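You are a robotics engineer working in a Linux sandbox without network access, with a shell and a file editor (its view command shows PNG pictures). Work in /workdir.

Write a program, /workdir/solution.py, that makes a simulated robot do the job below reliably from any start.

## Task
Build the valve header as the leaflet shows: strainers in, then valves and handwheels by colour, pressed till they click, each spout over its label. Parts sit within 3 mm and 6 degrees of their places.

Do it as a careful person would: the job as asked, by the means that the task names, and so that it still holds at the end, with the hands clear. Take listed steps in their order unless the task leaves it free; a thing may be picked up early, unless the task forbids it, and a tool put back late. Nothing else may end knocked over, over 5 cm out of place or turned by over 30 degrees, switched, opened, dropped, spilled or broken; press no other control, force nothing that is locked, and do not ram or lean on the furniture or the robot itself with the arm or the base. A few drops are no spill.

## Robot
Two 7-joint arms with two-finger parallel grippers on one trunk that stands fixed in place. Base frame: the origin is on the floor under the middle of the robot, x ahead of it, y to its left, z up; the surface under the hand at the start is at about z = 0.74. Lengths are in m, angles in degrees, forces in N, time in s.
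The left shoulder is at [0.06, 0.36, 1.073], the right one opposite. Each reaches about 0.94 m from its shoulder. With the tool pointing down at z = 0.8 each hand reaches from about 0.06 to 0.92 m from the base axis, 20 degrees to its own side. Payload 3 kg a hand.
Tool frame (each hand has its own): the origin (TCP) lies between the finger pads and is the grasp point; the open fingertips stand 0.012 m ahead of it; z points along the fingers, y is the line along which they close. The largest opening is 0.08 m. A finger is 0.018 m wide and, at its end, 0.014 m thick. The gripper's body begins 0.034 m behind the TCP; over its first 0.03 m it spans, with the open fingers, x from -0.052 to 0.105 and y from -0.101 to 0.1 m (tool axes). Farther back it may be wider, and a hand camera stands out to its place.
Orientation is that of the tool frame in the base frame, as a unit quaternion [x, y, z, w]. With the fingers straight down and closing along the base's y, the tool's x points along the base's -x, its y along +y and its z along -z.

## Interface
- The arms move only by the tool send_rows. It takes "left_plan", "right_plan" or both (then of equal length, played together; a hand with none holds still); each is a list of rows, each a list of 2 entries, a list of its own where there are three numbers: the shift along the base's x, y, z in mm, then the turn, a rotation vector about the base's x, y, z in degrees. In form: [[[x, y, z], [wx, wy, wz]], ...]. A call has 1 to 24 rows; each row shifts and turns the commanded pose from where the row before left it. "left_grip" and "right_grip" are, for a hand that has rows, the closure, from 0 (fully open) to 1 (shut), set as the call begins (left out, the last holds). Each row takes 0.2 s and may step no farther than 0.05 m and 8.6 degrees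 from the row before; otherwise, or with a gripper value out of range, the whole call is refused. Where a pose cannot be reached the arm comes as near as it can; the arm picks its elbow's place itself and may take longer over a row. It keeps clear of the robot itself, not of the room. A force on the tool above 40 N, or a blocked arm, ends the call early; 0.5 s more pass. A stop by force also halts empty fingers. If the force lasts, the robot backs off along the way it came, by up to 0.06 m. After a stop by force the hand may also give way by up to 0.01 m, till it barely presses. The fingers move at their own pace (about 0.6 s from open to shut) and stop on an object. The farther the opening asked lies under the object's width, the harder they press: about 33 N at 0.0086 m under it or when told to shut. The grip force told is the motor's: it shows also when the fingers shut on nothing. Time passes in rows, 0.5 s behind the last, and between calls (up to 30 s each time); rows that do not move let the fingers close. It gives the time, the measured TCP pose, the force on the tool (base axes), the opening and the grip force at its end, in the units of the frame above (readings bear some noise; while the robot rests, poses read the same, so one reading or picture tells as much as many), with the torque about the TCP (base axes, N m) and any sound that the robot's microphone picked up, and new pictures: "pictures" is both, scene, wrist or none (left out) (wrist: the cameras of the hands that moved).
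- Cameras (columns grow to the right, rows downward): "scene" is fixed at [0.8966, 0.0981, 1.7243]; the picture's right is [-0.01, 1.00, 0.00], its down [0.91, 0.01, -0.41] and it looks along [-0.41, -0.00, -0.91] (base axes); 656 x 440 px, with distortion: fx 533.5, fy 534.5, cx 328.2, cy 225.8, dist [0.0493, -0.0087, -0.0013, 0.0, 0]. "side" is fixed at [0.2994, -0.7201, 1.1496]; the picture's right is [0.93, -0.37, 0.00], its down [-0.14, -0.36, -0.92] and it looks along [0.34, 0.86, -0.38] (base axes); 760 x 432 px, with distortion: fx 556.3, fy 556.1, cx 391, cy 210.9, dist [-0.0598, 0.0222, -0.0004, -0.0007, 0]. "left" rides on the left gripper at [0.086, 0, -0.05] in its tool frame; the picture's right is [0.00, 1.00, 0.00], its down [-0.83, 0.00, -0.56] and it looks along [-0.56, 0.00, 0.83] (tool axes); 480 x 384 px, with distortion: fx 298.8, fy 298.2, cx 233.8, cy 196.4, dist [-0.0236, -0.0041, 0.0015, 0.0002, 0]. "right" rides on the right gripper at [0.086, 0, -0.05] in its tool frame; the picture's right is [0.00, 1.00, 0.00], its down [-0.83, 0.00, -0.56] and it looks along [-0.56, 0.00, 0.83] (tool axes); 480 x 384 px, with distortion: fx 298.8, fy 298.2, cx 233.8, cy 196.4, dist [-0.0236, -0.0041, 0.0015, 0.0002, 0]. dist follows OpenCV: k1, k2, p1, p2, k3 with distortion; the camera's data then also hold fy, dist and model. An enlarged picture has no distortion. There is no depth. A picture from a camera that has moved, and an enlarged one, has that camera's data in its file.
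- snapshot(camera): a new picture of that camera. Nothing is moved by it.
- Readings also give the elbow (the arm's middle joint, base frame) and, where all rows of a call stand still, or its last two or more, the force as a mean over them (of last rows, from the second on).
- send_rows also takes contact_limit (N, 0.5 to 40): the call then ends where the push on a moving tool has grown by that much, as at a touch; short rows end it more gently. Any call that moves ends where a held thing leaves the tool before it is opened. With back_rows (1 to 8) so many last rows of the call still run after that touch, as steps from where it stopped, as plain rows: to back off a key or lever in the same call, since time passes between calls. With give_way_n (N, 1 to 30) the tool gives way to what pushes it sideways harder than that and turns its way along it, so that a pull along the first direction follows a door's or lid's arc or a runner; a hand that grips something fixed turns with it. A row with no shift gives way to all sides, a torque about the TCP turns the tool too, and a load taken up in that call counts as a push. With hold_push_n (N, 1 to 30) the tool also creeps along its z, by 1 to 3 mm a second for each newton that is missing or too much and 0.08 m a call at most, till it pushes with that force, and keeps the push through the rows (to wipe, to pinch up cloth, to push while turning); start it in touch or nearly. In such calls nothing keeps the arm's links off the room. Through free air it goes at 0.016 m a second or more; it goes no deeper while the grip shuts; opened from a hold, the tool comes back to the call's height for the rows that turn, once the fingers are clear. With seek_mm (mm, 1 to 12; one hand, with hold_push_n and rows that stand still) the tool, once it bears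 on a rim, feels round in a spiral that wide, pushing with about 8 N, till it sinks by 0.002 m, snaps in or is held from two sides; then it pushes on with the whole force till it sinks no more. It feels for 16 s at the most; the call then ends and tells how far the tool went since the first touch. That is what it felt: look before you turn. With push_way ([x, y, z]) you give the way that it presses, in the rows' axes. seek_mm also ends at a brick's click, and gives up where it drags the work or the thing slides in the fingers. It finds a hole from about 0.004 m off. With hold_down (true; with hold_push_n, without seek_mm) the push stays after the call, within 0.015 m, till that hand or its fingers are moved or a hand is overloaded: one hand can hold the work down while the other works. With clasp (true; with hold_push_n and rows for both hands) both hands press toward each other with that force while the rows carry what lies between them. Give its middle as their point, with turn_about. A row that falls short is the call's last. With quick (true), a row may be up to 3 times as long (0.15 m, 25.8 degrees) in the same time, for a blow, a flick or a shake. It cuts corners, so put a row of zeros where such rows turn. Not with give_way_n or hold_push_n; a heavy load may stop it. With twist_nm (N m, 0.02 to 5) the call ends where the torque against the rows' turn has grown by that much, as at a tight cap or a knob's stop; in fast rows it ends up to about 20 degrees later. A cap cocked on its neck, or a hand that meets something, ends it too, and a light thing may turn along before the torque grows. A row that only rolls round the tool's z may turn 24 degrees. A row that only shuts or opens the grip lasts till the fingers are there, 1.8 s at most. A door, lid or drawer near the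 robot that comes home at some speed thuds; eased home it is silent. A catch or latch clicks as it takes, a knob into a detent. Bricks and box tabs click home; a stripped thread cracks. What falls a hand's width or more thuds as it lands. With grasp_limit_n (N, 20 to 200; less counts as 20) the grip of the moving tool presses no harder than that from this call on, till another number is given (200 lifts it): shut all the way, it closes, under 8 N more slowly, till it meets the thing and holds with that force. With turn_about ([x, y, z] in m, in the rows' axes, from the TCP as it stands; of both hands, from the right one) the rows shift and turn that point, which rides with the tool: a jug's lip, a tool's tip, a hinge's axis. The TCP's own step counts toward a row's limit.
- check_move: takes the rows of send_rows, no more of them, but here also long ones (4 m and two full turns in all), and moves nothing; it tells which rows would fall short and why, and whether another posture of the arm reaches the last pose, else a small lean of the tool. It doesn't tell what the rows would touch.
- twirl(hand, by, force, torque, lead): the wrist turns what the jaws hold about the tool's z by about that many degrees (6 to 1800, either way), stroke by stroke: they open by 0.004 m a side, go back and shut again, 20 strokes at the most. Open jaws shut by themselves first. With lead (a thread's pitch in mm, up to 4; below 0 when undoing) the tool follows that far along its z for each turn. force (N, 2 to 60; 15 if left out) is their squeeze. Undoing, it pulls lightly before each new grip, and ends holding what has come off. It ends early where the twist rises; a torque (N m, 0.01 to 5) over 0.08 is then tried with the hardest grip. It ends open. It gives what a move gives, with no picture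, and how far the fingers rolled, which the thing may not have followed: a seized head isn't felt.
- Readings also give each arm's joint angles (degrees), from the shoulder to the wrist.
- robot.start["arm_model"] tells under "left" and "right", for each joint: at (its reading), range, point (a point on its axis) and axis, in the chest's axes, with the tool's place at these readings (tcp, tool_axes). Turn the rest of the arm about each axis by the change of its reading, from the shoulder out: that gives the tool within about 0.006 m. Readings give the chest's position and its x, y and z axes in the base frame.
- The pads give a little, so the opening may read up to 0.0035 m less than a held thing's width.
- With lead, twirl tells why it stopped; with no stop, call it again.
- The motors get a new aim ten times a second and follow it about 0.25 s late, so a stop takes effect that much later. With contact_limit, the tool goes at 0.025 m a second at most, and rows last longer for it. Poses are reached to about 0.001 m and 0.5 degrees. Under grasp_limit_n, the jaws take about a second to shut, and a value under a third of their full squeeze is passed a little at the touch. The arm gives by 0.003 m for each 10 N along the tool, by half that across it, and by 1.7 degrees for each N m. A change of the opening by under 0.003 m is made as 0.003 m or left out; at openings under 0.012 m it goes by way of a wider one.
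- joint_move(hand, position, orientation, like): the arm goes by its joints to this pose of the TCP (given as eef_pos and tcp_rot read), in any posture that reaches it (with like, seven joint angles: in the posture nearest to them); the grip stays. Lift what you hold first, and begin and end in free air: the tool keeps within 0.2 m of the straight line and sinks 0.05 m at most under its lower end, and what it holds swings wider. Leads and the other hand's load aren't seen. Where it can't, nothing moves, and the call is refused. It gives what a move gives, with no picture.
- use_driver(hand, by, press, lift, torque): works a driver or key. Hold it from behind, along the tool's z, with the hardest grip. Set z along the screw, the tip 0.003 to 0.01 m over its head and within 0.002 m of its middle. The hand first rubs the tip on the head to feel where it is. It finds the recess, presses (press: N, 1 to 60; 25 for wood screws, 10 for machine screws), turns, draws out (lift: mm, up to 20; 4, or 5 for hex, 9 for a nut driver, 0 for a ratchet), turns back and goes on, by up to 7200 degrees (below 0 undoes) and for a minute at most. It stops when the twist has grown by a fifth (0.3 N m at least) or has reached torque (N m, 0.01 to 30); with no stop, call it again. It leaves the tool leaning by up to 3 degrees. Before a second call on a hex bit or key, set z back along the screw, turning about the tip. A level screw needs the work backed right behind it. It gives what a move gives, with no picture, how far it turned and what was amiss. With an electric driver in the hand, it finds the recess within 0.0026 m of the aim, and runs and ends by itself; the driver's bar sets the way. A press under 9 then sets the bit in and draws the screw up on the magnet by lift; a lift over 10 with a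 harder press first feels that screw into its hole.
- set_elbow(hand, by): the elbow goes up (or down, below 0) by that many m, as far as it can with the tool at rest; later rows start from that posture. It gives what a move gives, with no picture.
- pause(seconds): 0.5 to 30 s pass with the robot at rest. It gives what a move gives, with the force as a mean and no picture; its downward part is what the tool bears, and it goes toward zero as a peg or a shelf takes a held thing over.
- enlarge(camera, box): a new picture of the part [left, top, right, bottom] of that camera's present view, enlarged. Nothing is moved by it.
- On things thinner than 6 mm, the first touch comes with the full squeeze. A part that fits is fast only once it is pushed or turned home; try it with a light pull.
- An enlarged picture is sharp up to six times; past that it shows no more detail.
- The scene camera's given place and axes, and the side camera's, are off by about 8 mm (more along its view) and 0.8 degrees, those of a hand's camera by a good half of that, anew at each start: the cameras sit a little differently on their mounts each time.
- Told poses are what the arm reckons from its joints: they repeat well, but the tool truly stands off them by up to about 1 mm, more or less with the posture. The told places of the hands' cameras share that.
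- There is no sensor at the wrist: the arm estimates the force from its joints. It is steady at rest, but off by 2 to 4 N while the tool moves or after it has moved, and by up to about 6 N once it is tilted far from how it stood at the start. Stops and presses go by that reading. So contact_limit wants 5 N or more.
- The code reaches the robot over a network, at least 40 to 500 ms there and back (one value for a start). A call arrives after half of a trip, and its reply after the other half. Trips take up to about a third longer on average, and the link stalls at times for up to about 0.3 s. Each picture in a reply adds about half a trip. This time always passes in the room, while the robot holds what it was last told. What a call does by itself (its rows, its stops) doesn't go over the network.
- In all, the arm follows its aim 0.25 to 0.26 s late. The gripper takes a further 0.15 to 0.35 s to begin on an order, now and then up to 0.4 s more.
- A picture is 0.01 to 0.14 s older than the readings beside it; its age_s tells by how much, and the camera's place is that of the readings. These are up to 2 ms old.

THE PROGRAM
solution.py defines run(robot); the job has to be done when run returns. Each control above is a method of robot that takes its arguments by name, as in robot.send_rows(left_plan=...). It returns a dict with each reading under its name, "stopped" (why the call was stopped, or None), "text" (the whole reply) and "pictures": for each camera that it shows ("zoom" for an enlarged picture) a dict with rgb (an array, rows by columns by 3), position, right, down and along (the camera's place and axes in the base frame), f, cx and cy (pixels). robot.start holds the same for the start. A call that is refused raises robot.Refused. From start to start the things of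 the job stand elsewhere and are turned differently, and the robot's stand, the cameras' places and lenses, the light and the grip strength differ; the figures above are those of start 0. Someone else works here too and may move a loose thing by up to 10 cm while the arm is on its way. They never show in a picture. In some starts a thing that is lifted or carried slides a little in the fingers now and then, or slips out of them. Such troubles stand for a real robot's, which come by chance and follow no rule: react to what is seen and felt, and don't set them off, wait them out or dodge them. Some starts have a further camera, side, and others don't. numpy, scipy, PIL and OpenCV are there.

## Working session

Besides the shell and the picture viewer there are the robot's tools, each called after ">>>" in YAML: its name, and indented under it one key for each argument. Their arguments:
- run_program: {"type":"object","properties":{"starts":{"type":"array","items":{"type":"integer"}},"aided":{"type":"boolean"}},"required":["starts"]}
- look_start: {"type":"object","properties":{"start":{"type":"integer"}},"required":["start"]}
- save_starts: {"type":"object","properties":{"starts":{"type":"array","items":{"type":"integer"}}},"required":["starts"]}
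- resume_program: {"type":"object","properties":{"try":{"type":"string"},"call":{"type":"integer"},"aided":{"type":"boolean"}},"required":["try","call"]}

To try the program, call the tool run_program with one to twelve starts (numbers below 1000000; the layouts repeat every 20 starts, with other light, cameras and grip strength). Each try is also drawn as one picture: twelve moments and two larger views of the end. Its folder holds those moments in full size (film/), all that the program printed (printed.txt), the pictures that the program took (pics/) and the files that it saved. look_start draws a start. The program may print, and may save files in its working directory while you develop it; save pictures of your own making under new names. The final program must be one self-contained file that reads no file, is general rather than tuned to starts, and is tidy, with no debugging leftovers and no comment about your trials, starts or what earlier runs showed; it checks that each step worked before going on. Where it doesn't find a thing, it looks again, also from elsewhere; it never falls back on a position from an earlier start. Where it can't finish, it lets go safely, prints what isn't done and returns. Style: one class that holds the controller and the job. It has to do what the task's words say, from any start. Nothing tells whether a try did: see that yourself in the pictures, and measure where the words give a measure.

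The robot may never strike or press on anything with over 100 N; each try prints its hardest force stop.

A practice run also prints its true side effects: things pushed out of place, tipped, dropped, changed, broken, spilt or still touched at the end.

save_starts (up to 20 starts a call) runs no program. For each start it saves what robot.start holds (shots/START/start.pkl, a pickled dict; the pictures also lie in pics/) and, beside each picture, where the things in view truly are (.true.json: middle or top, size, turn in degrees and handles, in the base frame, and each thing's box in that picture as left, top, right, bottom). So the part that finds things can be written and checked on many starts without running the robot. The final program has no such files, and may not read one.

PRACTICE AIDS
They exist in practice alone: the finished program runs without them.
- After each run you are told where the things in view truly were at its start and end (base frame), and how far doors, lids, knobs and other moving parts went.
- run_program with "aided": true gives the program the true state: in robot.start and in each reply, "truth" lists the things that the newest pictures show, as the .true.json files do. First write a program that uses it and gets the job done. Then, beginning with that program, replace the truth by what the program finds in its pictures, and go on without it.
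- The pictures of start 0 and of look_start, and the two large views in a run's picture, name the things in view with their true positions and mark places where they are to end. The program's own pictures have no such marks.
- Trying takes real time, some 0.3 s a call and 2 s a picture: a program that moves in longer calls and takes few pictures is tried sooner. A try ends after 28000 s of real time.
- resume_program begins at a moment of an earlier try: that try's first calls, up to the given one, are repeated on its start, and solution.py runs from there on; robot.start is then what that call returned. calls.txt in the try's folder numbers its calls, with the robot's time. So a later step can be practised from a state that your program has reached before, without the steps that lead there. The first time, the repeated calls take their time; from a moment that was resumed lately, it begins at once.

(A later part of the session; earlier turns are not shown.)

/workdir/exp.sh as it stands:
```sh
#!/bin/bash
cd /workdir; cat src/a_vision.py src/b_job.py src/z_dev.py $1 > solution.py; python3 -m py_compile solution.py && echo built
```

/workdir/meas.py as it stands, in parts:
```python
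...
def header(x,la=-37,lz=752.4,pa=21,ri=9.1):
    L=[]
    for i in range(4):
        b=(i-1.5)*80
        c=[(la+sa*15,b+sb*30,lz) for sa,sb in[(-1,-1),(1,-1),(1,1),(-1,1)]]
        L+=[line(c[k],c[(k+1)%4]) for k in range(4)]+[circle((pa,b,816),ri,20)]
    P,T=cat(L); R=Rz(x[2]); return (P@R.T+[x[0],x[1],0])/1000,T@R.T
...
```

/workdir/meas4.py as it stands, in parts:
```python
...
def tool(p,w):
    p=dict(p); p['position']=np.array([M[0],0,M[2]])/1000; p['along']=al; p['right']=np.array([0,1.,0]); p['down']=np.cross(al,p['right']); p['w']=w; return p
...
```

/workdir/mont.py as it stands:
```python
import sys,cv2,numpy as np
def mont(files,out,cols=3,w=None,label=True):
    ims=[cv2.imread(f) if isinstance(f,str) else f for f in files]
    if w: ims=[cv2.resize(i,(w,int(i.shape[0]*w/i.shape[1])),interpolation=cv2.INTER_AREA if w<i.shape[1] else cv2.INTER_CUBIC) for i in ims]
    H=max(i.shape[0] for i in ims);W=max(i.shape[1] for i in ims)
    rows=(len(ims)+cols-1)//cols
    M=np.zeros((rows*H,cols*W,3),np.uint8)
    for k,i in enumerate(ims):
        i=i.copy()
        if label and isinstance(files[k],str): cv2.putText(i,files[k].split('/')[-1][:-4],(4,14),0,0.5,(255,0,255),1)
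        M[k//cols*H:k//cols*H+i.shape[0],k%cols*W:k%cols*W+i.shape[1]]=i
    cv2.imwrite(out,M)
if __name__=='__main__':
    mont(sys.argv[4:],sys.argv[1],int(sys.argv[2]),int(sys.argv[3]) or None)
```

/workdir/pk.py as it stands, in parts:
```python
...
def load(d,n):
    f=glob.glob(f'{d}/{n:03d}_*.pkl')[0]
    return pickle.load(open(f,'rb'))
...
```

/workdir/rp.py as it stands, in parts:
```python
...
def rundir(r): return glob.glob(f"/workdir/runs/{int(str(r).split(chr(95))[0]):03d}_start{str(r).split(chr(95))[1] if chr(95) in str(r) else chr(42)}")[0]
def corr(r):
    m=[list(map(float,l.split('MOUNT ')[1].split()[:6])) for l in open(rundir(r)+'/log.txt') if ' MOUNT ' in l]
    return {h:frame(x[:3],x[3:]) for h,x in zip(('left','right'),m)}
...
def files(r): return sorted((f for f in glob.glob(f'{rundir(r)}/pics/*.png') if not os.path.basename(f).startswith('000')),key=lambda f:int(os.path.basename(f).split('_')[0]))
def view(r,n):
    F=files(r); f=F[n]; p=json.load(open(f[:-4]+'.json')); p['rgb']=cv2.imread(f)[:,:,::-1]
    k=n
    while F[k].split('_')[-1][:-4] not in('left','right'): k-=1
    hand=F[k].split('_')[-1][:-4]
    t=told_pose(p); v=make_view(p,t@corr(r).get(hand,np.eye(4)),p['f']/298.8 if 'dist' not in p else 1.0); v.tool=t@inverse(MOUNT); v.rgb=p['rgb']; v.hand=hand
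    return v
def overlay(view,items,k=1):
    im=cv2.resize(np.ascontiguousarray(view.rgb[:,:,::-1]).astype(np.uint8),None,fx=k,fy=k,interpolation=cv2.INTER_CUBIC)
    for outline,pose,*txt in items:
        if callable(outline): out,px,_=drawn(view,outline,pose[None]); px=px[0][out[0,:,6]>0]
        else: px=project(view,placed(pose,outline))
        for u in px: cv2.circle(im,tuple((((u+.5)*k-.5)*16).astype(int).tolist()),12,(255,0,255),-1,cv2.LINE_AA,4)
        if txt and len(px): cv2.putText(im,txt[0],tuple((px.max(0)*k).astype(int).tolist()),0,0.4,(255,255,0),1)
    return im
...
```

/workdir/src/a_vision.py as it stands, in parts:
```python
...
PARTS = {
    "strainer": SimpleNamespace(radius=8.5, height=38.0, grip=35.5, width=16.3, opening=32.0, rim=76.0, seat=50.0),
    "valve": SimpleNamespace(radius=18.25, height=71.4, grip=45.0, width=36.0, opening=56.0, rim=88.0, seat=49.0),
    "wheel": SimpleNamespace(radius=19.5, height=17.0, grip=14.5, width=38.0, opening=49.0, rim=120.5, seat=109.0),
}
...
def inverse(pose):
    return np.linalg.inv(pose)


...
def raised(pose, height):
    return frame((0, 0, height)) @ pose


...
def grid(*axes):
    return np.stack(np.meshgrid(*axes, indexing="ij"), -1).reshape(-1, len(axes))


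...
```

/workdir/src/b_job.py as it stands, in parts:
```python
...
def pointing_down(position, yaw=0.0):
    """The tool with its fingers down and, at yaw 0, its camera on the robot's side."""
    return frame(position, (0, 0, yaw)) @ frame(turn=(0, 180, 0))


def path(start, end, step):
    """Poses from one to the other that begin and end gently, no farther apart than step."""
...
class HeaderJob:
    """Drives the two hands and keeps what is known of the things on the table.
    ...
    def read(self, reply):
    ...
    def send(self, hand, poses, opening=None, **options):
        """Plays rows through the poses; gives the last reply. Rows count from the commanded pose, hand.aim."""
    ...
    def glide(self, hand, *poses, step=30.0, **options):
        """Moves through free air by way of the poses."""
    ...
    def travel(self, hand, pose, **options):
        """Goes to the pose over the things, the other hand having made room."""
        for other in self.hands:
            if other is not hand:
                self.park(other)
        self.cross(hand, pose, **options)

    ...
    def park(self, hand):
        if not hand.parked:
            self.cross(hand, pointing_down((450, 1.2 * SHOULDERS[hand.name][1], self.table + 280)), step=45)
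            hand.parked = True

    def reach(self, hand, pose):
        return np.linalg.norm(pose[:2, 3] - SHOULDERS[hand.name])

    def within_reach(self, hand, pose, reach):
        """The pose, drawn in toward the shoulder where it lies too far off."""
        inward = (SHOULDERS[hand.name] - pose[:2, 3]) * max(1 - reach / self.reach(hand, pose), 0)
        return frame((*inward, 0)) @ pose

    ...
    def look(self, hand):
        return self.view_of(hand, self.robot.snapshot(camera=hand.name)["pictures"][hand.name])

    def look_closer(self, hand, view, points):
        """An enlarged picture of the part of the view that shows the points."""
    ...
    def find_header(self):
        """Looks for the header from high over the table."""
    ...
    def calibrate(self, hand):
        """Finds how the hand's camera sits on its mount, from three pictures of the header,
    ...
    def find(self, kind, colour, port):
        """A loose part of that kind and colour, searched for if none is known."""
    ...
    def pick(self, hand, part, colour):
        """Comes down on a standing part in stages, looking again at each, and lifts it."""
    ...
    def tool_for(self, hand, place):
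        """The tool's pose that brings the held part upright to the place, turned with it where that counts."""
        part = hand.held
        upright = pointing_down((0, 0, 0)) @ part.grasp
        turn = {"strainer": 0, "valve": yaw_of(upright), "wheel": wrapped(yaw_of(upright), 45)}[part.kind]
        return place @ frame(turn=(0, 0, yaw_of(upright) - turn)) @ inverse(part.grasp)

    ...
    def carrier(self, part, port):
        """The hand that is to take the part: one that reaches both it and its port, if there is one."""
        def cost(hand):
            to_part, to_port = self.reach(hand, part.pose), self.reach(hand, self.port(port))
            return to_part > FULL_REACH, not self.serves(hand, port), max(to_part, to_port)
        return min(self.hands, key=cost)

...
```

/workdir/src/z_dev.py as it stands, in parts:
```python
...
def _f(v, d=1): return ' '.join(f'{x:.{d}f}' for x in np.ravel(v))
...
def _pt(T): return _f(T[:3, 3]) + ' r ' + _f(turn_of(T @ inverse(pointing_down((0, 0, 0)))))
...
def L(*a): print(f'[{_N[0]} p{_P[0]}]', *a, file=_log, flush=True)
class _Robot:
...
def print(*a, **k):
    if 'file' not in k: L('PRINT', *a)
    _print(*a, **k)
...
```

>>> run_program:
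  starts: [0]
  aided: true

```text
start 0: the program ran to its end; ended at 120 s after 62 calls; force stops 0; side effects: none; picture: runs/014_start0/film.png
truly, at the start (base frame, m): copper header middle [0.608, 0.078, 0.778], turned -93.0 degrees; mesh strainer middle [0.681, -0.156, 0.764], turned -90.0 degrees; mesh strainer middle [0.681, -0.202, 0.764], turned -90.0 degrees; mesh strainer middle [0.681, -0.248, 0.764], turned -90.0 degrees; mesh strainer middle [0.681, -0.294, 0.764], turned -90.0 degrees; red push-fit valve middle [0.662, 0.335, 0.781], turned -90.0 degrees; red handwheel middle [0.623, -0.18, 0.753], turned -90.0 degrees; blue push-fit valve middle [0.572, 0.435, 0.781], turned -90.0 degrees; blue handwheel middle [0.557, -0.27, 0.753], turned -90.0 degrees; yellow push-fit valve middle [0.662, 0.435, 0.781], turned -90.0 degrees; yellow handwheel middle [0.623, -0.27, 0.753], turned -90.0 degrees; green push-fit valve middle [0.572, 0.335, 0.781], turned -90.0 degrees; green handwheel middle [0.557, -0.18, 0.753], turned -90.0 degrees; handwheel tray middle [0.615, -0.225, 0.747], turned -90.0 degrees; valve tray middle [0.615, 0.385, 0.747], turned -90.0 degrees; header leaflet middle [0.839, 0.095, 0.873], turned -91.0 degrees
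truly, at the end (base frame, m): copper header middle [0.608, 0.078, 0.778], turned -93.0 degrees; mesh strainer middle [0.681, -0.156, 0.764], turned -90.0 degrees; mesh strainer middle [0.681, -0.202, 0.764], turned -90.0 degrees; mesh strainer middle [0.681, -0.248, 0.764], turned -90.0 degrees; mesh strainer middle [0.681, -0.294, 0.764], turned -90.0 degrees; red push-fit valve middle [0.662, 0.335, 0.781], turned -90.0 degrees; red handwheel middle [0.623, -0.18, 0.753], turned -90.0 degrees; blue push-fit valve middle [0.572, 0.435, 0.781], turned -90.0 degrees; blue handwheel middle [0.557, -0.27, 0.753], turned -90.0 degrees; yellow push-fit valve middle [0.662, 0.435, 0.781], turned -90.0 degrees; yellow handwheel middle [0.623, -0.27, 0.753], turned -90.0 degrees; green push-fit valve middle [0.572, 0.335, 0.781], turned -90.0 degrees; green handwheel middle [0.557, -0.18, 0.753], turned -90.0 degrees; valve tray middle [0.615, 0.385, 0.747], turned -90.0 degrees; handwheel tray middle [0.615, -0.225, 0.747], turned -90.0 degrees
.3 0.5 0.0 -0.2 -0.2 q [13.1, 22.9, 8.1, 134.0, 108.1, 79.2, -69.2] F 1.6 0.2 -0.2 None
right err -0.5 0.1 0.6 0.0 -0.2 -0.2 q [15.6, 23.2, 6.9, 133.3, 109.5, 79.0, -69.0] F 0.2 -1.9 -2.0 None
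right err -0.6 -0.3 0.3 0.0 -0.2 -0.2 q [16.1, 23.6, 7.3, 132.7, 110.2, 78.4, -69.0] F 1.3 -1.9 -1.1 None
right err -0.1 -0.4 0.3 0.0 0.1 -0.1 q [-10.8, -23.6, 4.9, 151.0, 2.5, 52.6, -7.8] F 0.2 0.1 -0.4 None
left err -0.3 0.5 -0.6 0.1 -0.1 0.0 q [-7.7, -23.6, 1.9, 151.3, 0.8, 52.3, -6.5] F 1.0 0.0 0.8 None
left err -0.3 0.5 -0.5 0.1 -0.1 0.0 q [-7.7, -23.6, 1.9, 151.3, 0.8, 52.3, -6.5] F 1.0 0.1 0.7 None
right err -0.5 0.0 1.0 -0.2 0.0 0.2 q [15.1, 3.7, 19.0, 131.8, -1.8, 44.7, -54.8] F 0.2 -0.8 0.6 None
A axes [[-0.0, -1.0, 0.0], [-0.0, 0.0, 1.0], [-1.0, 0.0, -0.0]]
right err 0.0 -0.7 0.3 0.1 -0.1 -0.2 q [-0.3, 26.7, 25.6, 131.2, 107.5, 71.2, -160.9] F 1.6 -1.2 -0.7 None
left err -0.3 -0.1 -0.1 0.2 0.1 -0.2 q [20.2, 0.4, 17.4, 121.3, -0.3, 58.6, -52.4] F -1.9 1.2 -1.3 None
left err 0.1 0.0 -0.5 0.2 0.1 -0.0 q [20.2, 3.3, 17.4, 124.2, -1.4, 52.9, -51.6] F 0.4 0.9 1.1 None
left err -0.3 0.5 -0.1 0.2 0.1 -0.0 q [20.3, 4.8, 17.4, 125.6, -2.0, 50.1, -51.1] F -1.9 -0.1 0.4 None
left err -0.4 0.3 -0.4 0.2 0.1 -0.0 q [20.4, 6.2, 17.3, 126.3, -2.6, 48.0, -50.7] F 0.6 0.5 0.5 None
left err 0.0 0.4 -0.4 0.2 0.1 -0.0 q [20.4, 6.8, 17.3, 126.6, -2.9, 47.1, -50.5] F 1.6 1.4 0.3 None
left err -0.2 0.5 -0.7 0.2 0.1 -0.0 q [20.4, 7.6, 17.3, 126.9, -3.3, 46.1, -50.2] F 1.1 1.5 0.2 None
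left err 0.2 0.5 0.2 0.2 0.1 -0.0 q [20.0, 1.7, 17.6, 122.8, -0.8, 55.7, -52.0] F -0.2 0.5 -0.3 None
left err 0.1 0.5 0.2 0.0 0.1 0.0 q [2.5, -9.6, 14.3, 143.9, 3.4, 45.6, 14.2] F -0.1 2.0 1.4 None
left err 0.1 0.5 0.7 -0.2 -0.1 0.1 q [0.6, 19.9, -0.3, 139.3, 90.5, 90.1, -69.4] F -6.1 -3.1 -1.3 None
left err 0.0 0.7 0.8 -0.2 -0.1 0.1 q [4.7, 20.4, 4.1, 138.4, 97.7, 85.7, -69.4] F -6.6 -1.4 1.4 None
left err 0.2 0.6 0.7 -0.2 -0.1 0.1 q [6.1, 20.9, 5.6, 137.7, 100.0, 84.2, -69.3] F -6.2 -1.3 2.4 None
left err -0.6 1.1 1.0 -0.2 -0.1 0.1 q [6.8, 21.0, 6.3, 137.4, 101.1, 83.4, -69.4] F -7.1 -1.7 1.0 None
left err -0.3 0.4 0.6 -0.2 -0.1 0.1 q [7.5, 21.3, 7.0, 136.9, 102.3, 82.6, -69.4] F -7.0 -3.6 0.5 None
left err -0.4 0.6 0.8 -0.2 -0.1 0.1 q [8.0, 21.6, 7.5, 136.5, 103.2, 82.0, -69.4] F -5.9 -2.7 1.1 None
left err 0.3 0.0 1.0 -0.3 -0.2 0.1 q [-13.5, -23.9, 7.5, 151.0, 4.2, 52.6, -9.1] F 0.5 1.9 0.4 None
right err -0.3 -0.1 0.4 -0.2 -0.2 0.3 q [-9.1, -23.8, 3.2, 151.3, 1.5, 52.3, -7.3] F 0.5 -1.2 0.3 None
```

```bash
cd /workdir && head -20 runs/014_start0/printed.txt | cut -c1-170; python3 rp.py 14_0 "[0,2,3,4,6,7]" 3 520
```

```text
[[-164.0, 164.0], [-99.0, 99.0], [-164.0, 164.0], [6.0, 174.0], [-164.0, 164.0], [-33.0, 179.0], [-209.0, 119.0]]
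right err 0.5 0.4 -0.3 0.0 0.0 0.0 q [-0.9, -23.6, -4.9, 151.1, -2.5, 52.4, -3.8] F 0.0 0.1 0.1 None
left err 0.2 0.0 -0.2 0.1 0.1 0.2 q [15.6, -1.0, 12.6, 137.8, 0.2, 43.4, -61.8] F -0.2 0.7 2.6 None
A axes [[-0.0, 1.0, 0.0], [0.0, 0.0, -1.0], [-1.0, 0.0, -0.0]]
left err 0.4 0.3 -0.2 -0.0 -0.0 -0.0 q [6.6, 22.3, 10.7, 135.6, 103.9, 80.2, -159.1] F -5.2 -1.0 0.6 None
right err -0.3 0.1 -0.4 -0.1 -0.1 0.0 q [28.0, 6.9, 14.8, 113.3, -2.1, 60.1, -46.3] F -0.4 -2.7 -0.8 None
right err -0.3 0.3 -0.3 -0.1 0.1 0.0 q [28.1, 9.4, 14.7, 116.2, -3.1, 54.7, -45.6] F 1.7 -2.6 -0.6 None
right err -0.1 0.5 -0.3 -0.1 -0.1 0.0 q [28.1, 11.0, 14.7, 117.4, -3.6, 52.0, -45.3] F -0.4 -0.5 0.5 None
right err -0.1 0.5 -0.2 -0.1 -0.1 0.0 q [28.2, 12.2, 14.6, 118.2, -4.1, 50.1, -44.9] F -1.2 0.2 1.6 None
right err 0.0 0.2 -0.5 -0.1 0.1 0.0 q [28.2, 12.8, 14.5, 118.5, -4.3, 49.2, -44.8] F 0.5 -1.0 0.0 None
right err -0.9 0.6 -0.4 -0.1 -0.1 0.0 q [28.3, 13.4, 14.5, 118.9, -4.6, 48.2, -44.6] F -0.5 0.3 0.1 None
right err -0.5 -0.2 0.0 -0.1 -0.1 0.0 q [27.6, 8.1, 15.2, 114.9, -2.6, 57.3, -46.0] F -0.2 -0.8 -0.5 None
right err 0.0 -0.1 0.4 -0.1 0.0 0.3 q [11.4, -6.1, 12.4, 140.1, 1.7, 45.9, 22.2] F 0.4 -0.5 -0.6 None
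right err 0.0 -0.7 0.3 0.0 -0.2 -0.2 q [7.0, 20.3, 1.9, 138.5, 98.2, 86.2, -69.4] F 1.8 -1.6 -3.1 None
right err -0.6 0.5 0.4 0.0 -0.2 -0.2 q [11.1, 21.9, 6.2, 135.9, 105.0, 81.6, -69.3] F 2.7 -1.5 -2.9 None
right err -0.3 -0.4 0.6 0.0 -0.2 -0.2 q [12.4, 22.5, 7.5, 134.7, 107.1, 80.0, -69.2] F 0.8 -1.4 -0.9 None
right err -0.6 -0.3 0.5 0.0 -0.2 -0.2 q [13.1, 22.9, 8.1, 134.0, 108.1, 79.2, -69.2] F 1.6 0.2 -0.2 None
right err -0.5 0.1 0.6 0.0 -0.2 -0.2 q [15.6, 23.2, 6.9, 133.3, 109.5, 79.0, -69.0] F 0.2 -1.9 -2.0 None
right err -0.6 -0.3 0.3 0.0 -0.2 -0.2 q [16.1, 23.6, 7.3, 132.7, 110.2, 78.4, -69.0] F 1.3 -1.9 -1.1 None
right err -0.1 -0.4 0.3 0.0 0.1 -0.1 q [-10.8, -23.6, 4.9, 151.0, 2.5, 52.6, -7.8] F 0.2 0.1 -0.4 None
```

View /workdir/tmp/a.jpg

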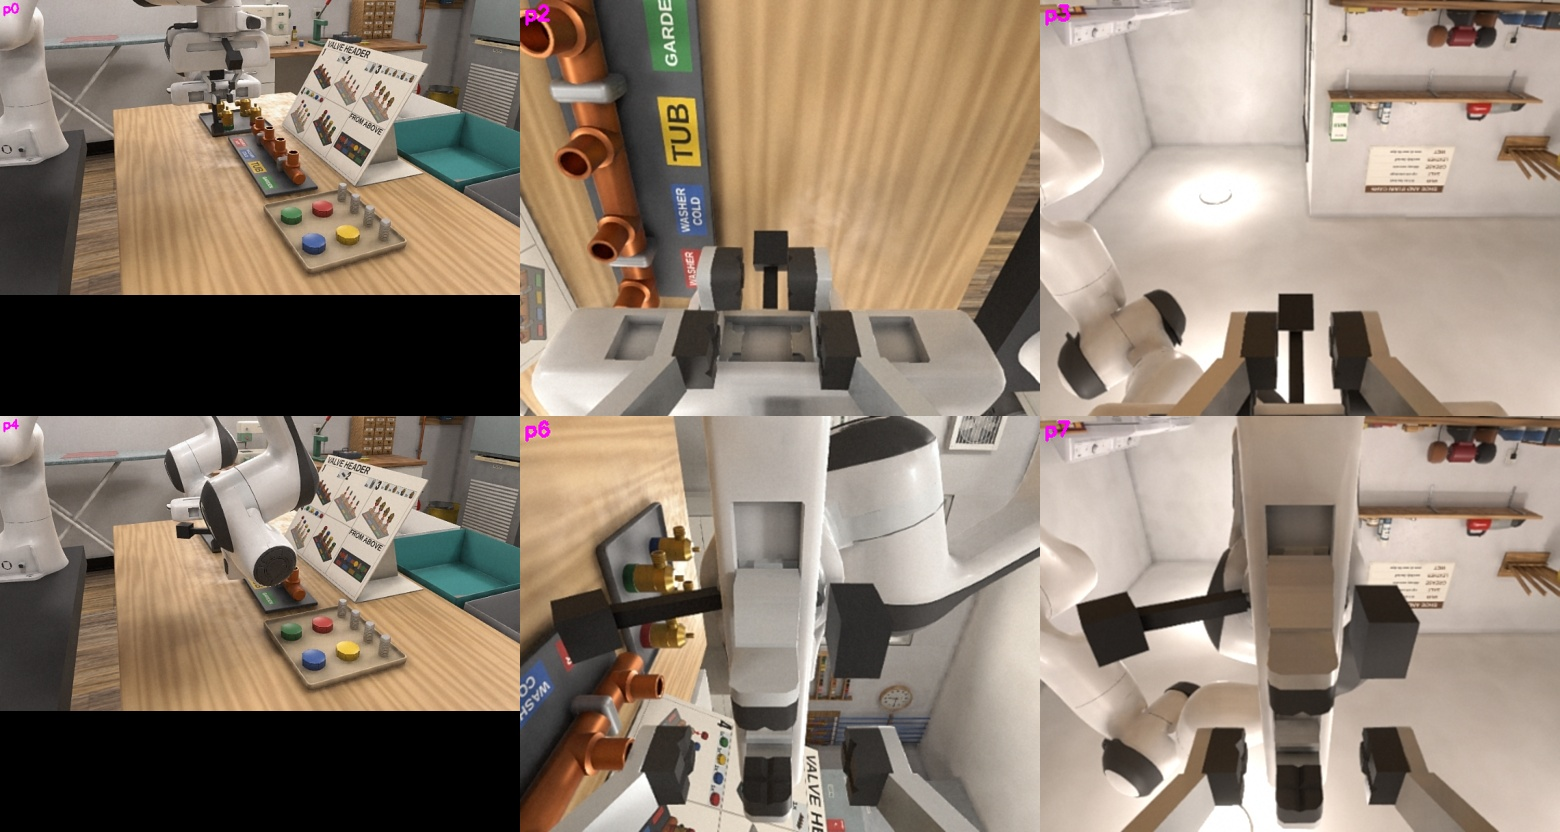

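```bash
cd /workdir && cat > tmp/t1.py <<'EOF'
exec(open('rp.py').read().split("if __name__")[0])
import itertools
def box(x0,x1,y,z0,z1):
    c=np.array(list(itertools.product((x0,x1),(-y,y),(z0,z1))),float)
    return np.vstack([a+(b-a)*np.linspace(0,1,25)[:,None] for a,b in itertools.combinations(c,2) if (a!=b).sum()==1])
def V(n,h):
    v=view('14_0',n); v.pose=v.pose@corr('10_0')[h]; return v
B=[box(-17,17,101,-34,-64),box(-52,-17,21,-34,-64),box(70,105,16,-34,-66)]
ims=[]
for n,h,m in ((2,'right',3),(6,'right',7),(7,'left',6)):
    v=V(n,h); T=view('14_0',m).tool
    ims.append(overlay(v,[(b,T) for b in B],1.3))
mont(ims,'tmp/a.jpg',3)
EOF
python3 tmp/t1.py
```

```text
(no output)
```

View /workdir/tmp/a.jpg

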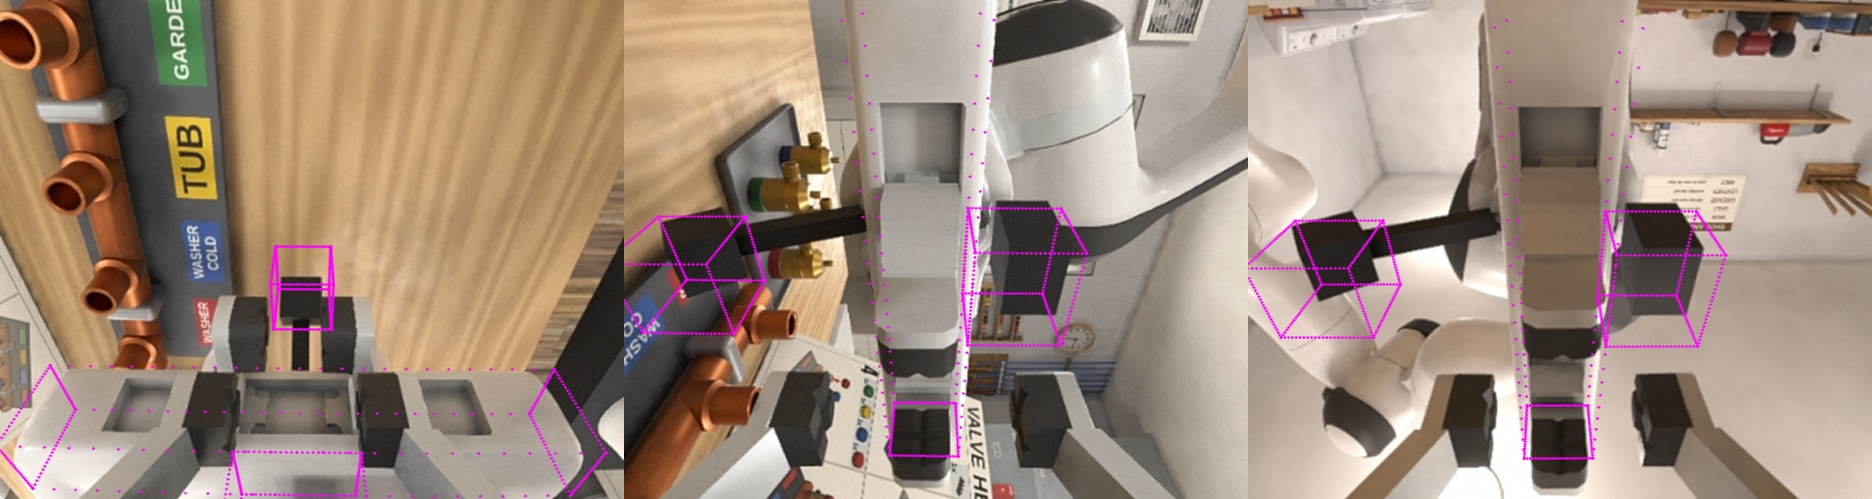

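```bash
cd /workdir && ls runs/013_start18/pics | tail -4; cat > tmp/x2.py <<'EOF'

def run(robot):
    j = HeaderJob(_Robot(robot)); R = j.robot
    _pk.dump({h.name: h.mount for h in j.hands}, open('mounts.pkl', 'wb'))
    rng = np.random.default_rng(int(abs(j.hands[0].tool[0, 3]) * 100))
    j.find_header()
    for h in j.hands: j.calibrate(h)
    log = []
    for kind, port in [('wheel', 0), ('wheel', 1), ('wheel', 2), ('strainer', 0), ('strainer', 1), ('strainer', 3), ('valve', 1), ('valve', 2)]:
        try:
            colour = None if kind == 'strainer' else j.colours[port]
            part = j.find(kind, colour, port); h = j.carrier(part, port)
            j.pick(h, part, colour)
            end = raised(j.tool_for(h, j.port(port, PARTS[kind].rim)), 35)
            start = raised(h.aim, max(end[2, 3] - h.aim[2, 3], 0) if kind == 'wheel' else 0)
            if kind == 'wheel': j.glide(h, start)
            rows = path(h.aim, raised(end, max(h.aim[2, 3] - end[2, 3], 0)), 30)
            k = int(rng.uniform(0, 0.55) * len(rows))
            h.held = None
            if k: j.send(h, rows[:k])
            j.send(h, rows[k:k + 5], opening=PARTS[kind].opening)
            L('DROP', kind, port, k, len(rows), _pt(rows[k]))
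            j.loose = []
            R.pause(seconds=4)
        except RuntimeError as e: print(e)
    for h in j.hands: j.park(h)
    truth = R.snapshot(camera='scene')['truth']
    data = []
    def shot(h, tag):
        rep = R.snapshot(camera=h.name); data.append((_P[0], tag, h.name, h.width, rep['truth']))
    for x, y in grid((0, -150), (-300, -100, 100, 300)):
        pose = pointing_down(j.header[:3, 3] + (x, y, 185)); h = min(j.hands, key=lambda h: j.reach(h, pose))
        try: j.travel(h, j.within_reach(h, pose, 770), opening=80); shot(h, 'lookout')
        except RuntimeError as e: print(e)
    for t in truth:
        if any(w in t['name'] for w in ('strainer', 'push-fit', ' handwheel')) and t['tilt'] > 5:
            c = np.array(t['centre']) * 1000
            print(t['name'], _f(inverse(j.header)[:3] @ np.r_[c, 1], 0), 'tilt', t['tilt'], 'yaw', t['yaw'])
            for z, yaw in ((130, 0), (125, 50)):
                pose = pointing_down((c[0], c[1], j.table + z), yaw); h = min(j.hands, key=lambda h: j.reach(h, pose))
                if c[2] < 700 or j.reach(h, pose) > 790 or j.reach(h, pose) < 300 or c[0] > j.header[0, 3] + 120: continue
                try:
                    j.travel(h, pose); shot(h, t['name'])
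                    if yaw == 0:
                        v = j.look(h); j.look_closer(h, v, c + grid((-30, 30), (-30, 30), (0,)))
                except RuntimeError as e: print(e)
    _pk.dump(dict(data=data, header=j.header, truth=truth), open('data.pkl', 'wb'))
EOF
./exp.sh tmp/x2.py
```

```text
965_zoom.json
965_zoom.png
966_zoom.json
966_zoom.png
built
```

>>> run_program:
  starts: [0,3,5,7,9,12]
  aided: true

```text
start 0: the program ran to its end; ended at 320 s after 175 calls; force stops 0; side effects: none; picture: runs/015_start0/film.png
truly, at the start (base frame, m): copper header middle [0.608, 0.078, 0.778], turned -93.0 degrees; mesh strainer middle [0.681, -0.156, 0.764], turned -90.0 degrees; mesh strainer middle [0.681, -0.202, 0.764], turned -90.0 degrees; mesh strainer middle [0.681, -0.248, 0.764], turned -90.0 degrees; mesh strainer middle [0.681, -0.294, 0.764], turned -90.0 degrees; red push-fit valve middle [0.662, 0.335, 0.781], turned -90.0 degrees; red handwheel middle [0.623, -0.18, 0.753], turned -90.0 degrees; blue push-fit valve middle [0.572, 0.435, 0.781], turned -90.0 degrees; blue handwheel middle [0.557, -0.27, 0.753], turned -90.0 degrees; yellow push-fit valve middle [0.662, 0.435, 0.781], turned -90.0 degrees; yellow handwheel middle [0.623, -0.27, 0.753], turned -90.0 degrees; green push-fit valve middle [0.572, 0.335, 0.781], turned -90.0 degrees; green handwheel middle [0.557, -0.18, 0.753], turned -90.0 degrees; handwheel tray middle [0.615, -0.225, 0.747], turned -90.0 degrees; valve tray middle [0.615, 0.385, 0.747], turned -90.0 degrees; header leaflet middle [0.839, 0.095, 0.873], turned -91.0 degrees
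truly, at the end (base frame, m): copper header middle [0.608, 0.078, 0.778], turned -93.0 degrees; mesh strainer middle [0.703, -0.071, 0.749], turned -80.0 degrees; mesh strainer middle [0.656, 0.002, 0.77], turned -82.0 degrees; mesh strainer middle [0.681, -0.248, 0.764], turned -90.0 degrees; mesh strainer middle [0.681, -0.294, 0.764], turned -90.0 degrees; red push-fit valve middle [0.664, 0.326, 0.781], turned -101.0 degrees; red handwheel middle [0.623, -0.18, 0.753], turned -90.0 degrees; blue push-fit valve middle [0.532, 0.192, 0.759], turned -31.0 degrees; blue handwheel middle [0.579, -0.152, 0.77], turned -90.0 degrees; yellow push-fit valve middle [0.63, 0.437, 0.76], turned -158.0 degrees; yellow handwheel middle [0.623, -0.26, 0.753], turned -90.0 degrees; green push-fit valve middle [0.572, 0.335, 0.781], turned -90.0 degrees; green handwheel middle [0.568, -0.156, 0.753], turned -90.0 degrees; valve tray middle [0.615, 0.385, 0.747], turned -90.0 degrees; handwheel tray middle [0.615, -0.225, 0.747], turned -90.0 degrees; header leaflet middle [0.839, 0.095, 0.873], turned -91.0 degrees
mesh strainer 82 -145 9 tilt 90 yaw -80.0
blue push-fit valve -102 109 19 tilt 109 yaw -31.0
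yellow push-fit valve -16 359 20 tilt 90 yaw -158.0

start 3: the program ran to its end; ended at 342 s after 170 calls; force stops 0; side effects: none; picture: runs/015_start3/film.png
truly, at the start (base frame, m): copper header middle [0.612, 0.08, 0.778], turned -75.0 degrees; mesh strainer middle [0.681, -0.156, 0.764], turned -90.0 degrees; mesh strainer middle [0.681, -0.202, 0.764], turned -90.0 degrees; mesh strainer middle [0.681, -0.248, 0.764], turned -90.0 degrees; mesh strainer middle [0.681, -0.294, 0.764], turned -90.0 degrees; red push-fit valve middle [0.662, 0.335, 0.781], turned -90.0 degrees; red handwheel middle [0.623, -0.18, 0.753], turned -90.0 degrees; blue push-fit valve middle [0.572, 0.435, 0.781], turned -90.0 degrees; blue handwheel middle [0.557, -0.27, 0.753], turned -90.0 degrees; yellow push-fit valve middle [0.662, 0.435, 0.781], turned -90.0 degrees; yellow handwheel middle [0.623, -0.27, 0.753], turned -90.0 degrees; green push-fit valve middle [0.572, 0.335, 0.781], turned -90.0 degrees; green handwheel middle [0.557, -0.18, 0.753], turned -90.0 degrees; valve tray middle [0.615, 0.385, 0.747], turned -90.0 degrees; header leaflet middle [0.83, 0.089, 0.873], turned -91.0 degrees; handwheel tray middle [0.615, -0.225, 0.747], turned -90.0 degrees
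truly, at the end (base frame, m): copper header middle [0.612, 0.08, 0.778], turned -75.0 degrees; mesh strainer middle [0.647, -0.099, 0.749], turned -77.0 degrees; mesh strainer middle [0.625, -0.065, 0.76], turned -26.0 degrees; mesh strainer middle [0.681, -0.248, 0.764], turned -90.0 degrees; mesh strainer middle [0.681, -0.294, 0.764], turned -90.0 degrees; red push-fit valve middle [0.662, 0.335, 0.781], turned -90.0 degrees; red handwheel middle [0.623, -0.18, 0.753], turned -90.0 degrees; blue push-fit valve middle [0.575, 0.42, 0.781], turned -90.0 degrees; blue handwheel middle [0.594, -0.056, 0.759], turned -81.0 degrees; yellow push-fit valve middle [0.659, 0.386, 0.781], turned -88.0 degrees; yellow handwheel middle [0.626, -0.222, 0.753], turned -88.0 degrees; green push-fit valve middle [0.572, 0.335, 0.781], turned -90.0 degrees; green handwheel middle [0.578, -0.15, 0.753], turned -87.0 degrees; handwheel tray middle [0.615, -0.225, 0.747], turned -90.0 degrees; header leaflet middle [0.83, 0.089, 0.873], turned -91.0 degrees; valve tray middle [0.615, 0.385, 0.747], turned -90.0 degrees
mesh strainer -33 -182 9 tilt 90 yaw -77.0
mesh strainer -45 -144 20 tilt 90 yaw -26.0

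start 5: the program ran to its end; ended at 428 s after 198 calls; force stops 0; side effects: none; picture: runs/015_start5/film.png
truly, at the start (base frame, m): copper header middle [0.668, 0.022, 0.778], turned -91.0 degrees; mesh strainer middle [0.731, -0.206, 0.764], turned -90.0 degrees; mesh strainer middle [0.731, -0.252, 0.764], turned -90.0 degrees; mesh strainer middle [0.731, -0.298, 0.764], turned -90.0 degrees; mesh strainer middle [0.731, -0.344, 0.764], turned -90.0 degrees; red push-fit valve middle [0.712, 0.285, 0.781], turned -90.0 degrees; red handwheel middle [0.673, -0.23, 0.753], turned -90.0 degrees; blue push-fit valve middle [0.622, 0.385, 0.781], turned -90.0 degrees; blue handwheel middle [0.607, -0.32, 0.753], turned -90.0 degrees; yellow push-fit valve middle [0.712, 0.385, 0.781], turned -90.0 degrees; yellow handwheel middle [0.673, -0.32, 0.753], turned -90.0 degrees; green push-fit valve middle [0.622, 0.285, 0.781], turned -90.0 degrees; green handwheel middle [0.607, -0.23, 0.753], turned -90.0 degrees; valve tray middle [0.665, 0.335, 0.747], turned -90.0 degrees; handwheel tray middle [0.665, -0.275, 0.747], turned -90.0 degrees
truly, at the end (base frame, m): copper header middle [0.668, 0.022, 0.778], turned -91.0 degrees; mesh strainer middle [0.725, -0.213, 0.754], turned -180.0 degrees; mesh strainer middle [0.765, 0.018, 0.749], turned -156.0 degrees; mesh strainer middle [0.731, -0.298, 0.764], turned -90.0 degrees; mesh strainer middle [0.731, -0.344, 0.764], turned -90.0 degrees; red push-fit valve middle [0.712, 0.285, 0.781], turned -90.0 degrees; red handwheel middle [0.673, -0.23, 0.753], turned -90.0 degrees; blue push-fit valve middle [0.65, 0.252, 0.765], turned 135.0 degrees; blue handwheel middle [0.607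, -0.318, 0.753], turned -90.0 degrees; yellow push-fit valve middle [0.711, 0.353, 0.781], turned -90.0 degrees; yellow handwheel middle [0.695, -0.25, 0.762], turned -102.0 degrees; green push-fit valve middle [0.62, 0.288, 0.781], turned -90.0 degrees; green handwheel middle [0.638, -0.184, 0.761], turned -90.0 degrees; handwheel tray middle [0.665, -0.275, 0.747], turned -90.0 degrees; header leaflet middle [0.888, 0.007, 0.873], turned -91.0 degrees; valve tray middle [0.665, 0.335, 0.747], turned -90.0 degrees
mesh strainer 40 -235 14 tilt 90 yaw -180.0
mesh strainer 76 -3 9 tilt 90 yaw -156.0
blue push-fit valve -43 229 25 tilt 109 yaw 135.0
yellow handwheel 11 -272 22 tilt 34 yaw -102.0
green handwheel -47 -207 21 tilt 24 yaw -90.0

start 7: the program ran to its end; ended at 349 s after 185 calls; force stops 0; side effects: none; picture: runs/015_start7/film.png
truly, at the start (base frame, m): copper header middle [0.658, 0.025, 0.778], turned -90.0 degrees; mesh strainer middle [0.731, -0.206, 0.764], turned -90.0 degrees; mesh strainer middle [0.731, -0.252, 0.764], turned -90.0 degrees; mesh strainer middle [0.731, -0.298, 0.764], turned -90.0 degrees; mesh strainer middle [0.731, -0.344, 0.764], turned -90.0 degrees; red push-fit valve middle [0.712, 0.285, 0.781], turned -90.0 degrees; red handwheel middle [0.673, -0.23, 0.753], turned -90.0 degrees; blue push-fit valve middle [0.622, 0.385, 0.781], turned -90.0 degrees; blue handwheel middle [0.607, -0.32, 0.753], turned -90.0 degrees; yellow push-fit valve middle [0.712, 0.385, 0.781], turned -90.0 degrees; yellow handwheel middle [0.673, -0.32, 0.753], turned -90.0 degrees; green push-fit valve middle [0.622, 0.285, 0.781], turned -90.0 degrees; green handwheel middle [0.607, -0.23, 0.753], turned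 -90.0 degrees; handwheel tray middle [0.665, -0.275, 0.747], turned -90.0 degrees; valve tray middle [0.665, 0.335, 0.747], turned -90.0 degrees; header leaflet middle [0.883, 0.005, 0.873], turned -91.0 degrees
truly, at the end (base frame, m): copper header middle [0.658, 0.025, 0.778], turned -90.0 degrees; mesh strainer middle [0.699, -0.141, 0.77], turned -104.0 degrees; mesh strainer middle [0.722, -0.189, 0.759], turned -124.0 degrees; mesh strainer middle [0.731, -0.298, 0.764], turned -90.0 degrees; mesh strainer middle [0.731, -0.344, 0.764], turned -90.0 degrees; red push-fit valve middle [0.713, 0.287, 0.781], turned -91.0 degrees; red handwheel middle [0.673, -0.23, 0.753], turned -90.0 degrees; blue push-fit valve middle [0.624, 0.374, 0.781], turned -90.0 degrees; blue handwheel middle [0.629, -0.2, 0.753], turned -90.0 degrees; yellow push-fit valve middle [0.696, 0.253, 0.787], turned -92.0 degrees; yellow handwheel middle [0.674, -0.184, 0.761], turned -90.0 degrees; green push-fit valve middle [0.622, 0.285, 0.781], turned -90.0 degrees; green handwheel middle [0.483, -0.114, 0.759], turned -26.0 degrees; handwheel tray middle [0.665, -0.275, 0.747], turned -90.0 degrees; valve tray middle [0.665, 0.335, 0.747], turned -90.0 degrees; header leaflet middle [0.883, 0.005, 0.873], turned -91.0 degrees
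mesh strainer 45 -214 19 tilt 69 yaw -124.0
yellow push-fit valve 17 228 47 tilt 12 yaw -92.0
yellow handwheel -3 -209 21 tilt 24 yaw -90.0
green handwheel -195 -140 19 tilt 86 yaw -26.0

start 9: the program ran to its end; ended at 416 s after 207 calls; force stops 0; side effects: none; picture: runs/015_start9/film.png
truly, at the start (base frame, m): copper header middle [0.621, -0.01, 0.778], turned -85.0 degrees; mesh strainer middle [0.681, -0.256, 0.764], turned -90.0 degrees; mesh strainer middle [0.681, -0.302, 0.764], turned -90.0 degrees; mesh strainer middle [0.681, -0.348, 0.764], turned -90.0 degrees; mesh strainer middle [0.681, -0.394, 0.764], turned -90.0 degrees; red push-fit valve middle [0.662, 0.235, 0.781], turned -90.0 degrees; red handwheel middle [0.623, -0.28, 0.753], turned -90.0 degrees; blue push-fit valve middle [0.572, 0.335, 0.781], turned -90.0 degrees; blue handwheel middle [0.557, -0.37, 0.753], turned -90.0 degrees; yellow push-fit valve middle [0.662, 0.335, 0.781], turned -90.0 degrees; yellow handwheel middle [0.623, -0.37, 0.753], turned -90.0 degrees; green push-fit valve middle [0.572, 0.235, 0.781], turned -90.0 degrees; green handwheel middle [0.557, -0.28, 0.753], turned -90.0 degrees; handwheel tray middle [0.615, -0.325, 0.747], turned -90.0 degrees; valve tray middle [0.615, 0.285, 0.747], turned -90.0 degrees; header leaflet middle [0.824, -0.052, 0.873], turned -90.0 degrees
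truly, at the end (base frame, m): copper header middle [0.621, -0.01, 0.778], turned -85.0 degrees; mesh strainer middle [0.699, -0.213, 0.748], turned 74.0 degrees; mesh strainer middle [0.701, -0.069, 0.749], turned 10.0 degrees; mesh strainer middle [0.681, -0.348, 0.764], turned -90.0 degrees; mesh strainer middle [0.681, -0.394, 0.764], turned -90.0 degrees; red push-fit valve middle [0.662, 0.235, 0.781], turned -90.0 degrees; red handwheel middle [0.623, -0.28, 0.753], turned -90.0 degrees; blue push-fit valve middle [0.586, 0.147, 0.766], turned 0.0 degrees; blue handwheel middle [0.579, -0.4, 0.764], turned 95.0 degrees; yellow push-fit valve middle [0.695, 0.101, 0.755], turned 29.0 degrees; green push-fit valve middle [0.572, 0.235, 0.781], turned -90.0 degrees; green handwheel middle [0.609, -0.203, 0.748], turned 86.0 degrees; handwheel tray middle [0.615, -0.325, 0.747], turned -90.0 degrees; header leaflet middle [0.829, -0.053, 0.873], turned -91.0 degrees; valve tray middle [0.615, 0.285, 0.747], turned -90.0 degrees
mesh strainer 40 -209 8 tilt 90 yaw 74.0
mesh strainer 55 -65 9 tilt 90 yaw 10.0
blue push-fit valve -42 160 26 tilt 89 yaw 0.0
blue handwheel -95 -385 24 tilt 86 yaw 95.0
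yellow push-fit valve 63 105 15 tilt 90 yaw 29.0
green handwheel -48 -191 8 tilt 180 yaw 86.0

start 12: the program ran to its end; ended at 311 s after 174 calls; force stops 0; side effects: none; picture: runs/015_start12/film.png
truly, at the start (base frame, m): copper header middle [0.608, 0.076, 0.778], turned -94.0 degrees; mesh strainer middle [0.681, -0.156, 0.764], turned -90.0 degrees; mesh strainer middle [0.681, -0.202, 0.764], turned -90.0 degrees; mesh strainer middle [0.681, -0.248, 0.764], turned -90.0 degrees; mesh strainer middle [0.681, -0.294, 0.764], turned -90.0 degrees; red push-fit valve middle [0.662, 0.335, 0.781], turned -90.0 degrees; red handwheel middle [0.623, -0.18, 0.753], turned -90.0 degrees; blue push-fit valve middle [0.572, 0.435, 0.781], turned -90.0 degrees; blue handwheel middle [0.557, -0.27, 0.753], turned -90.0 degrees; yellow push-fit valve middle [0.662, 0.435, 0.781], turned -90.0 degrees; yellow handwheel middle [0.623, -0.27, 0.753], turned -90.0 degrees; green push-fit valve middle [0.572, 0.335, 0.781], turned -90.0 degrees; green handwheel middle [0.557, -0.18, 0.753], turned -90.0 degrees; handwheel tray middle [0.615, -0.225, 0.747], turned -90.0 degrees; header leaflet middle [0.838, 0.094, 0.873], turned -88.0 degrees; valve tray middle [0.615, 0.385, 0.747], turned -90.0 degrees
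truly, at the end (base frame, m): copper header middle [0.608, 0.076, 0.778], turned -94.0 degrees; mesh strainer middle [0.672, -0.164, 0.754], turned 179.0 degrees; mesh strainer middle [0.652, -0.08, 0.77], turned -92.0 degrees; mesh strainer middle [0.683, -0.042, 0.749], turned -19.0 degrees; mesh strainer middle [0.681, -0.294, 0.764], turned -90.0 degrees; red push-fit valve middle [0.662, 0.335, 0.781], turned -90.0 degrees; red handwheel middle [0.623, -0.18, 0.753], turned -90.0 degrees; blue push-fit valve middle [0.573, 0.428, 0.781], turned -90.0 degrees; blue handwheel middle [0.583, -0.236, 0.753], turned 140.0 degrees; yellow push-fit valve middle [0.662, 0.437, 0.781], turned -85.0 degrees; yellow handwheel middle [0.623, -0.237, 0.753], turned -89.0 degrees; green push-fit valve middle [0.572, 0.335, 0.781], turned -90.0 degrees; green handwheel middle [0.565, -0.162, 0.753], turned -90.0 degrees; handwheel tray middle [0.615, -0.225, 0.747], turned -90.0 degrees; valve tray middle [0.615, 0.385, 0.747], turned -90.0 degrees; header leaflet middle [0.838, 0.094, 0.873], turned -88.0 degrees
the valve slipped out of the left hand
mesh strainer 59 -237 14 tilt 90 yaw 179.0
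mesh strainer 63 -114 9 tilt 90 yaw -19.0
blue handwheel -25 -314 13 tilt 180 yaw 140.0
```

```bash
cd /workdir; for s in 0 9 12; do grep "DROP\|slipped" runs/015_start$s/log.txt | cut -c1-110; echo; done; cat > tmp/t2.py <<'EOF'
exec(open('rp.py').read().split("if __name__")[0])
import pickle
ims=[]
for s in (0,3,5,7,9,12):
    r=f'15_{s}'; D=pickle.load(open(rundir(r)+'/data.pkl','rb')); F=files(r)
    for n,tag,h,w,tr in D['data']:
        if tag!='lookout' and n+2<len(F) and 'zoom' in F[n+2]:
            im=cv2.imread(F[n+2]); cv2.putText(im,f'{s} p{n} {tag[:14]}',(4,24),0,0.8,(255,0,255),2); ims.append(im)
mont(ims,'tmp/a.jpg',5,340)
print(D['truth'][1])
EOF
python3 tmp/t2.py
```

```text
[30 p9] DROP wheel 0 1 9 565.9 -162.6 909.8 r 0.1 -0.0 -0.2
[44 p13] DROP wheel 1 1 17 623.3 -257.7 910.4 r 0.0 0.1 -0.2
[58 p17] DROP wheel 2 6 21 576.6 -169.4 910.1 r -0.0 0.0 -0.6
[75 p25] DROP strainer 0 3 8 651.6 -98.9 880.3 r -0.1 0.2 4.5
[91 p32] DROP strainer 1 2 14 674.9 -173.4 875.8 r 0.1 -0.0 -0.1
[106 p38] DROP strainer 3 8 20 656.9 -11.3 879.3 r 0.0 0.0 -1.2
[119 p41] DROP valve 1 4 21 663.7 377.8 887.4 r -0.0 0.0 -0.3
[132 p45] DROP valve 2 9 18 609.2 250.0 897.9 r 0.0 0.0 -1.7

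[30 p9] DROP wheel 0 3 10 589.9 -226.4 910.1 r 0.1 0.0 1.8
[44 p14] DROP wheel 1 0 18 622.9 -367.0 910.1 r -0.1 0.1 0.2
[59 p19] DROP wheel 2 7 22 581.4 -249.1 910.0 r 0.1 -0.3 1.4
[80 p31] DROP strainer 0 2 8 671.2 -215.6 878.2 r -0.1 -0.0 1.5
[97 p39] DROP strainer 1 1 14 678.7 -287.8 875.1 r -0.2 -0.0 0.3
[119 p52] DROP strainer 3 9 21 655.7 -100.4 879.9 r 0.2 0.2 2.2
[132 p55] DROP valve 1 9 21 657.7 157.2 895.0 r -0.1 0.2 2.2
[144 p58] DROP valve 2 8 17 611.1 170.1 896.9 r -0.2 -0.1 2.3

[31 p10] DROP wheel 0 0 9 559.3 -174.7 910.2 r 0.0 0.1 0.0
[44 p13] DROP wheel 1 2 17 623.3 -243.7 909.9 r 0.1 -0.2 -0.3
[57 p16] DROP wheel 2 5 21 572.1 -192.7 910.3 r -0.2 -0.1 -0.5
[76 p26] DROP strainer 0 1 8 671.1 -137.6 876.2 r -0.1 -0.1 12.0
[94 p35] DROP strainer 1 6 14 653.3 -82.5 880.6 r 0.1 -0.1 -1.9
[112 p44] DROP strainer 3 8 24 666.6 -106.9 877.9 r 0.0 -0.0 -1.3
[124 p48] PRINT the valve slipped out of the left hand
[133 p50] DROP valve 2 1 18 581.5 424.3 885.2 r 0.0 0.1 -0.1

{'name': 'mesh strainer', 'centre': [0.672, -0.164, 0.754], 'size': [0.017, 0.017, 0.038], 'yaw': 179.0, 'tilt': 90, 'foot_top_z': [0.745, 0.763]}
```

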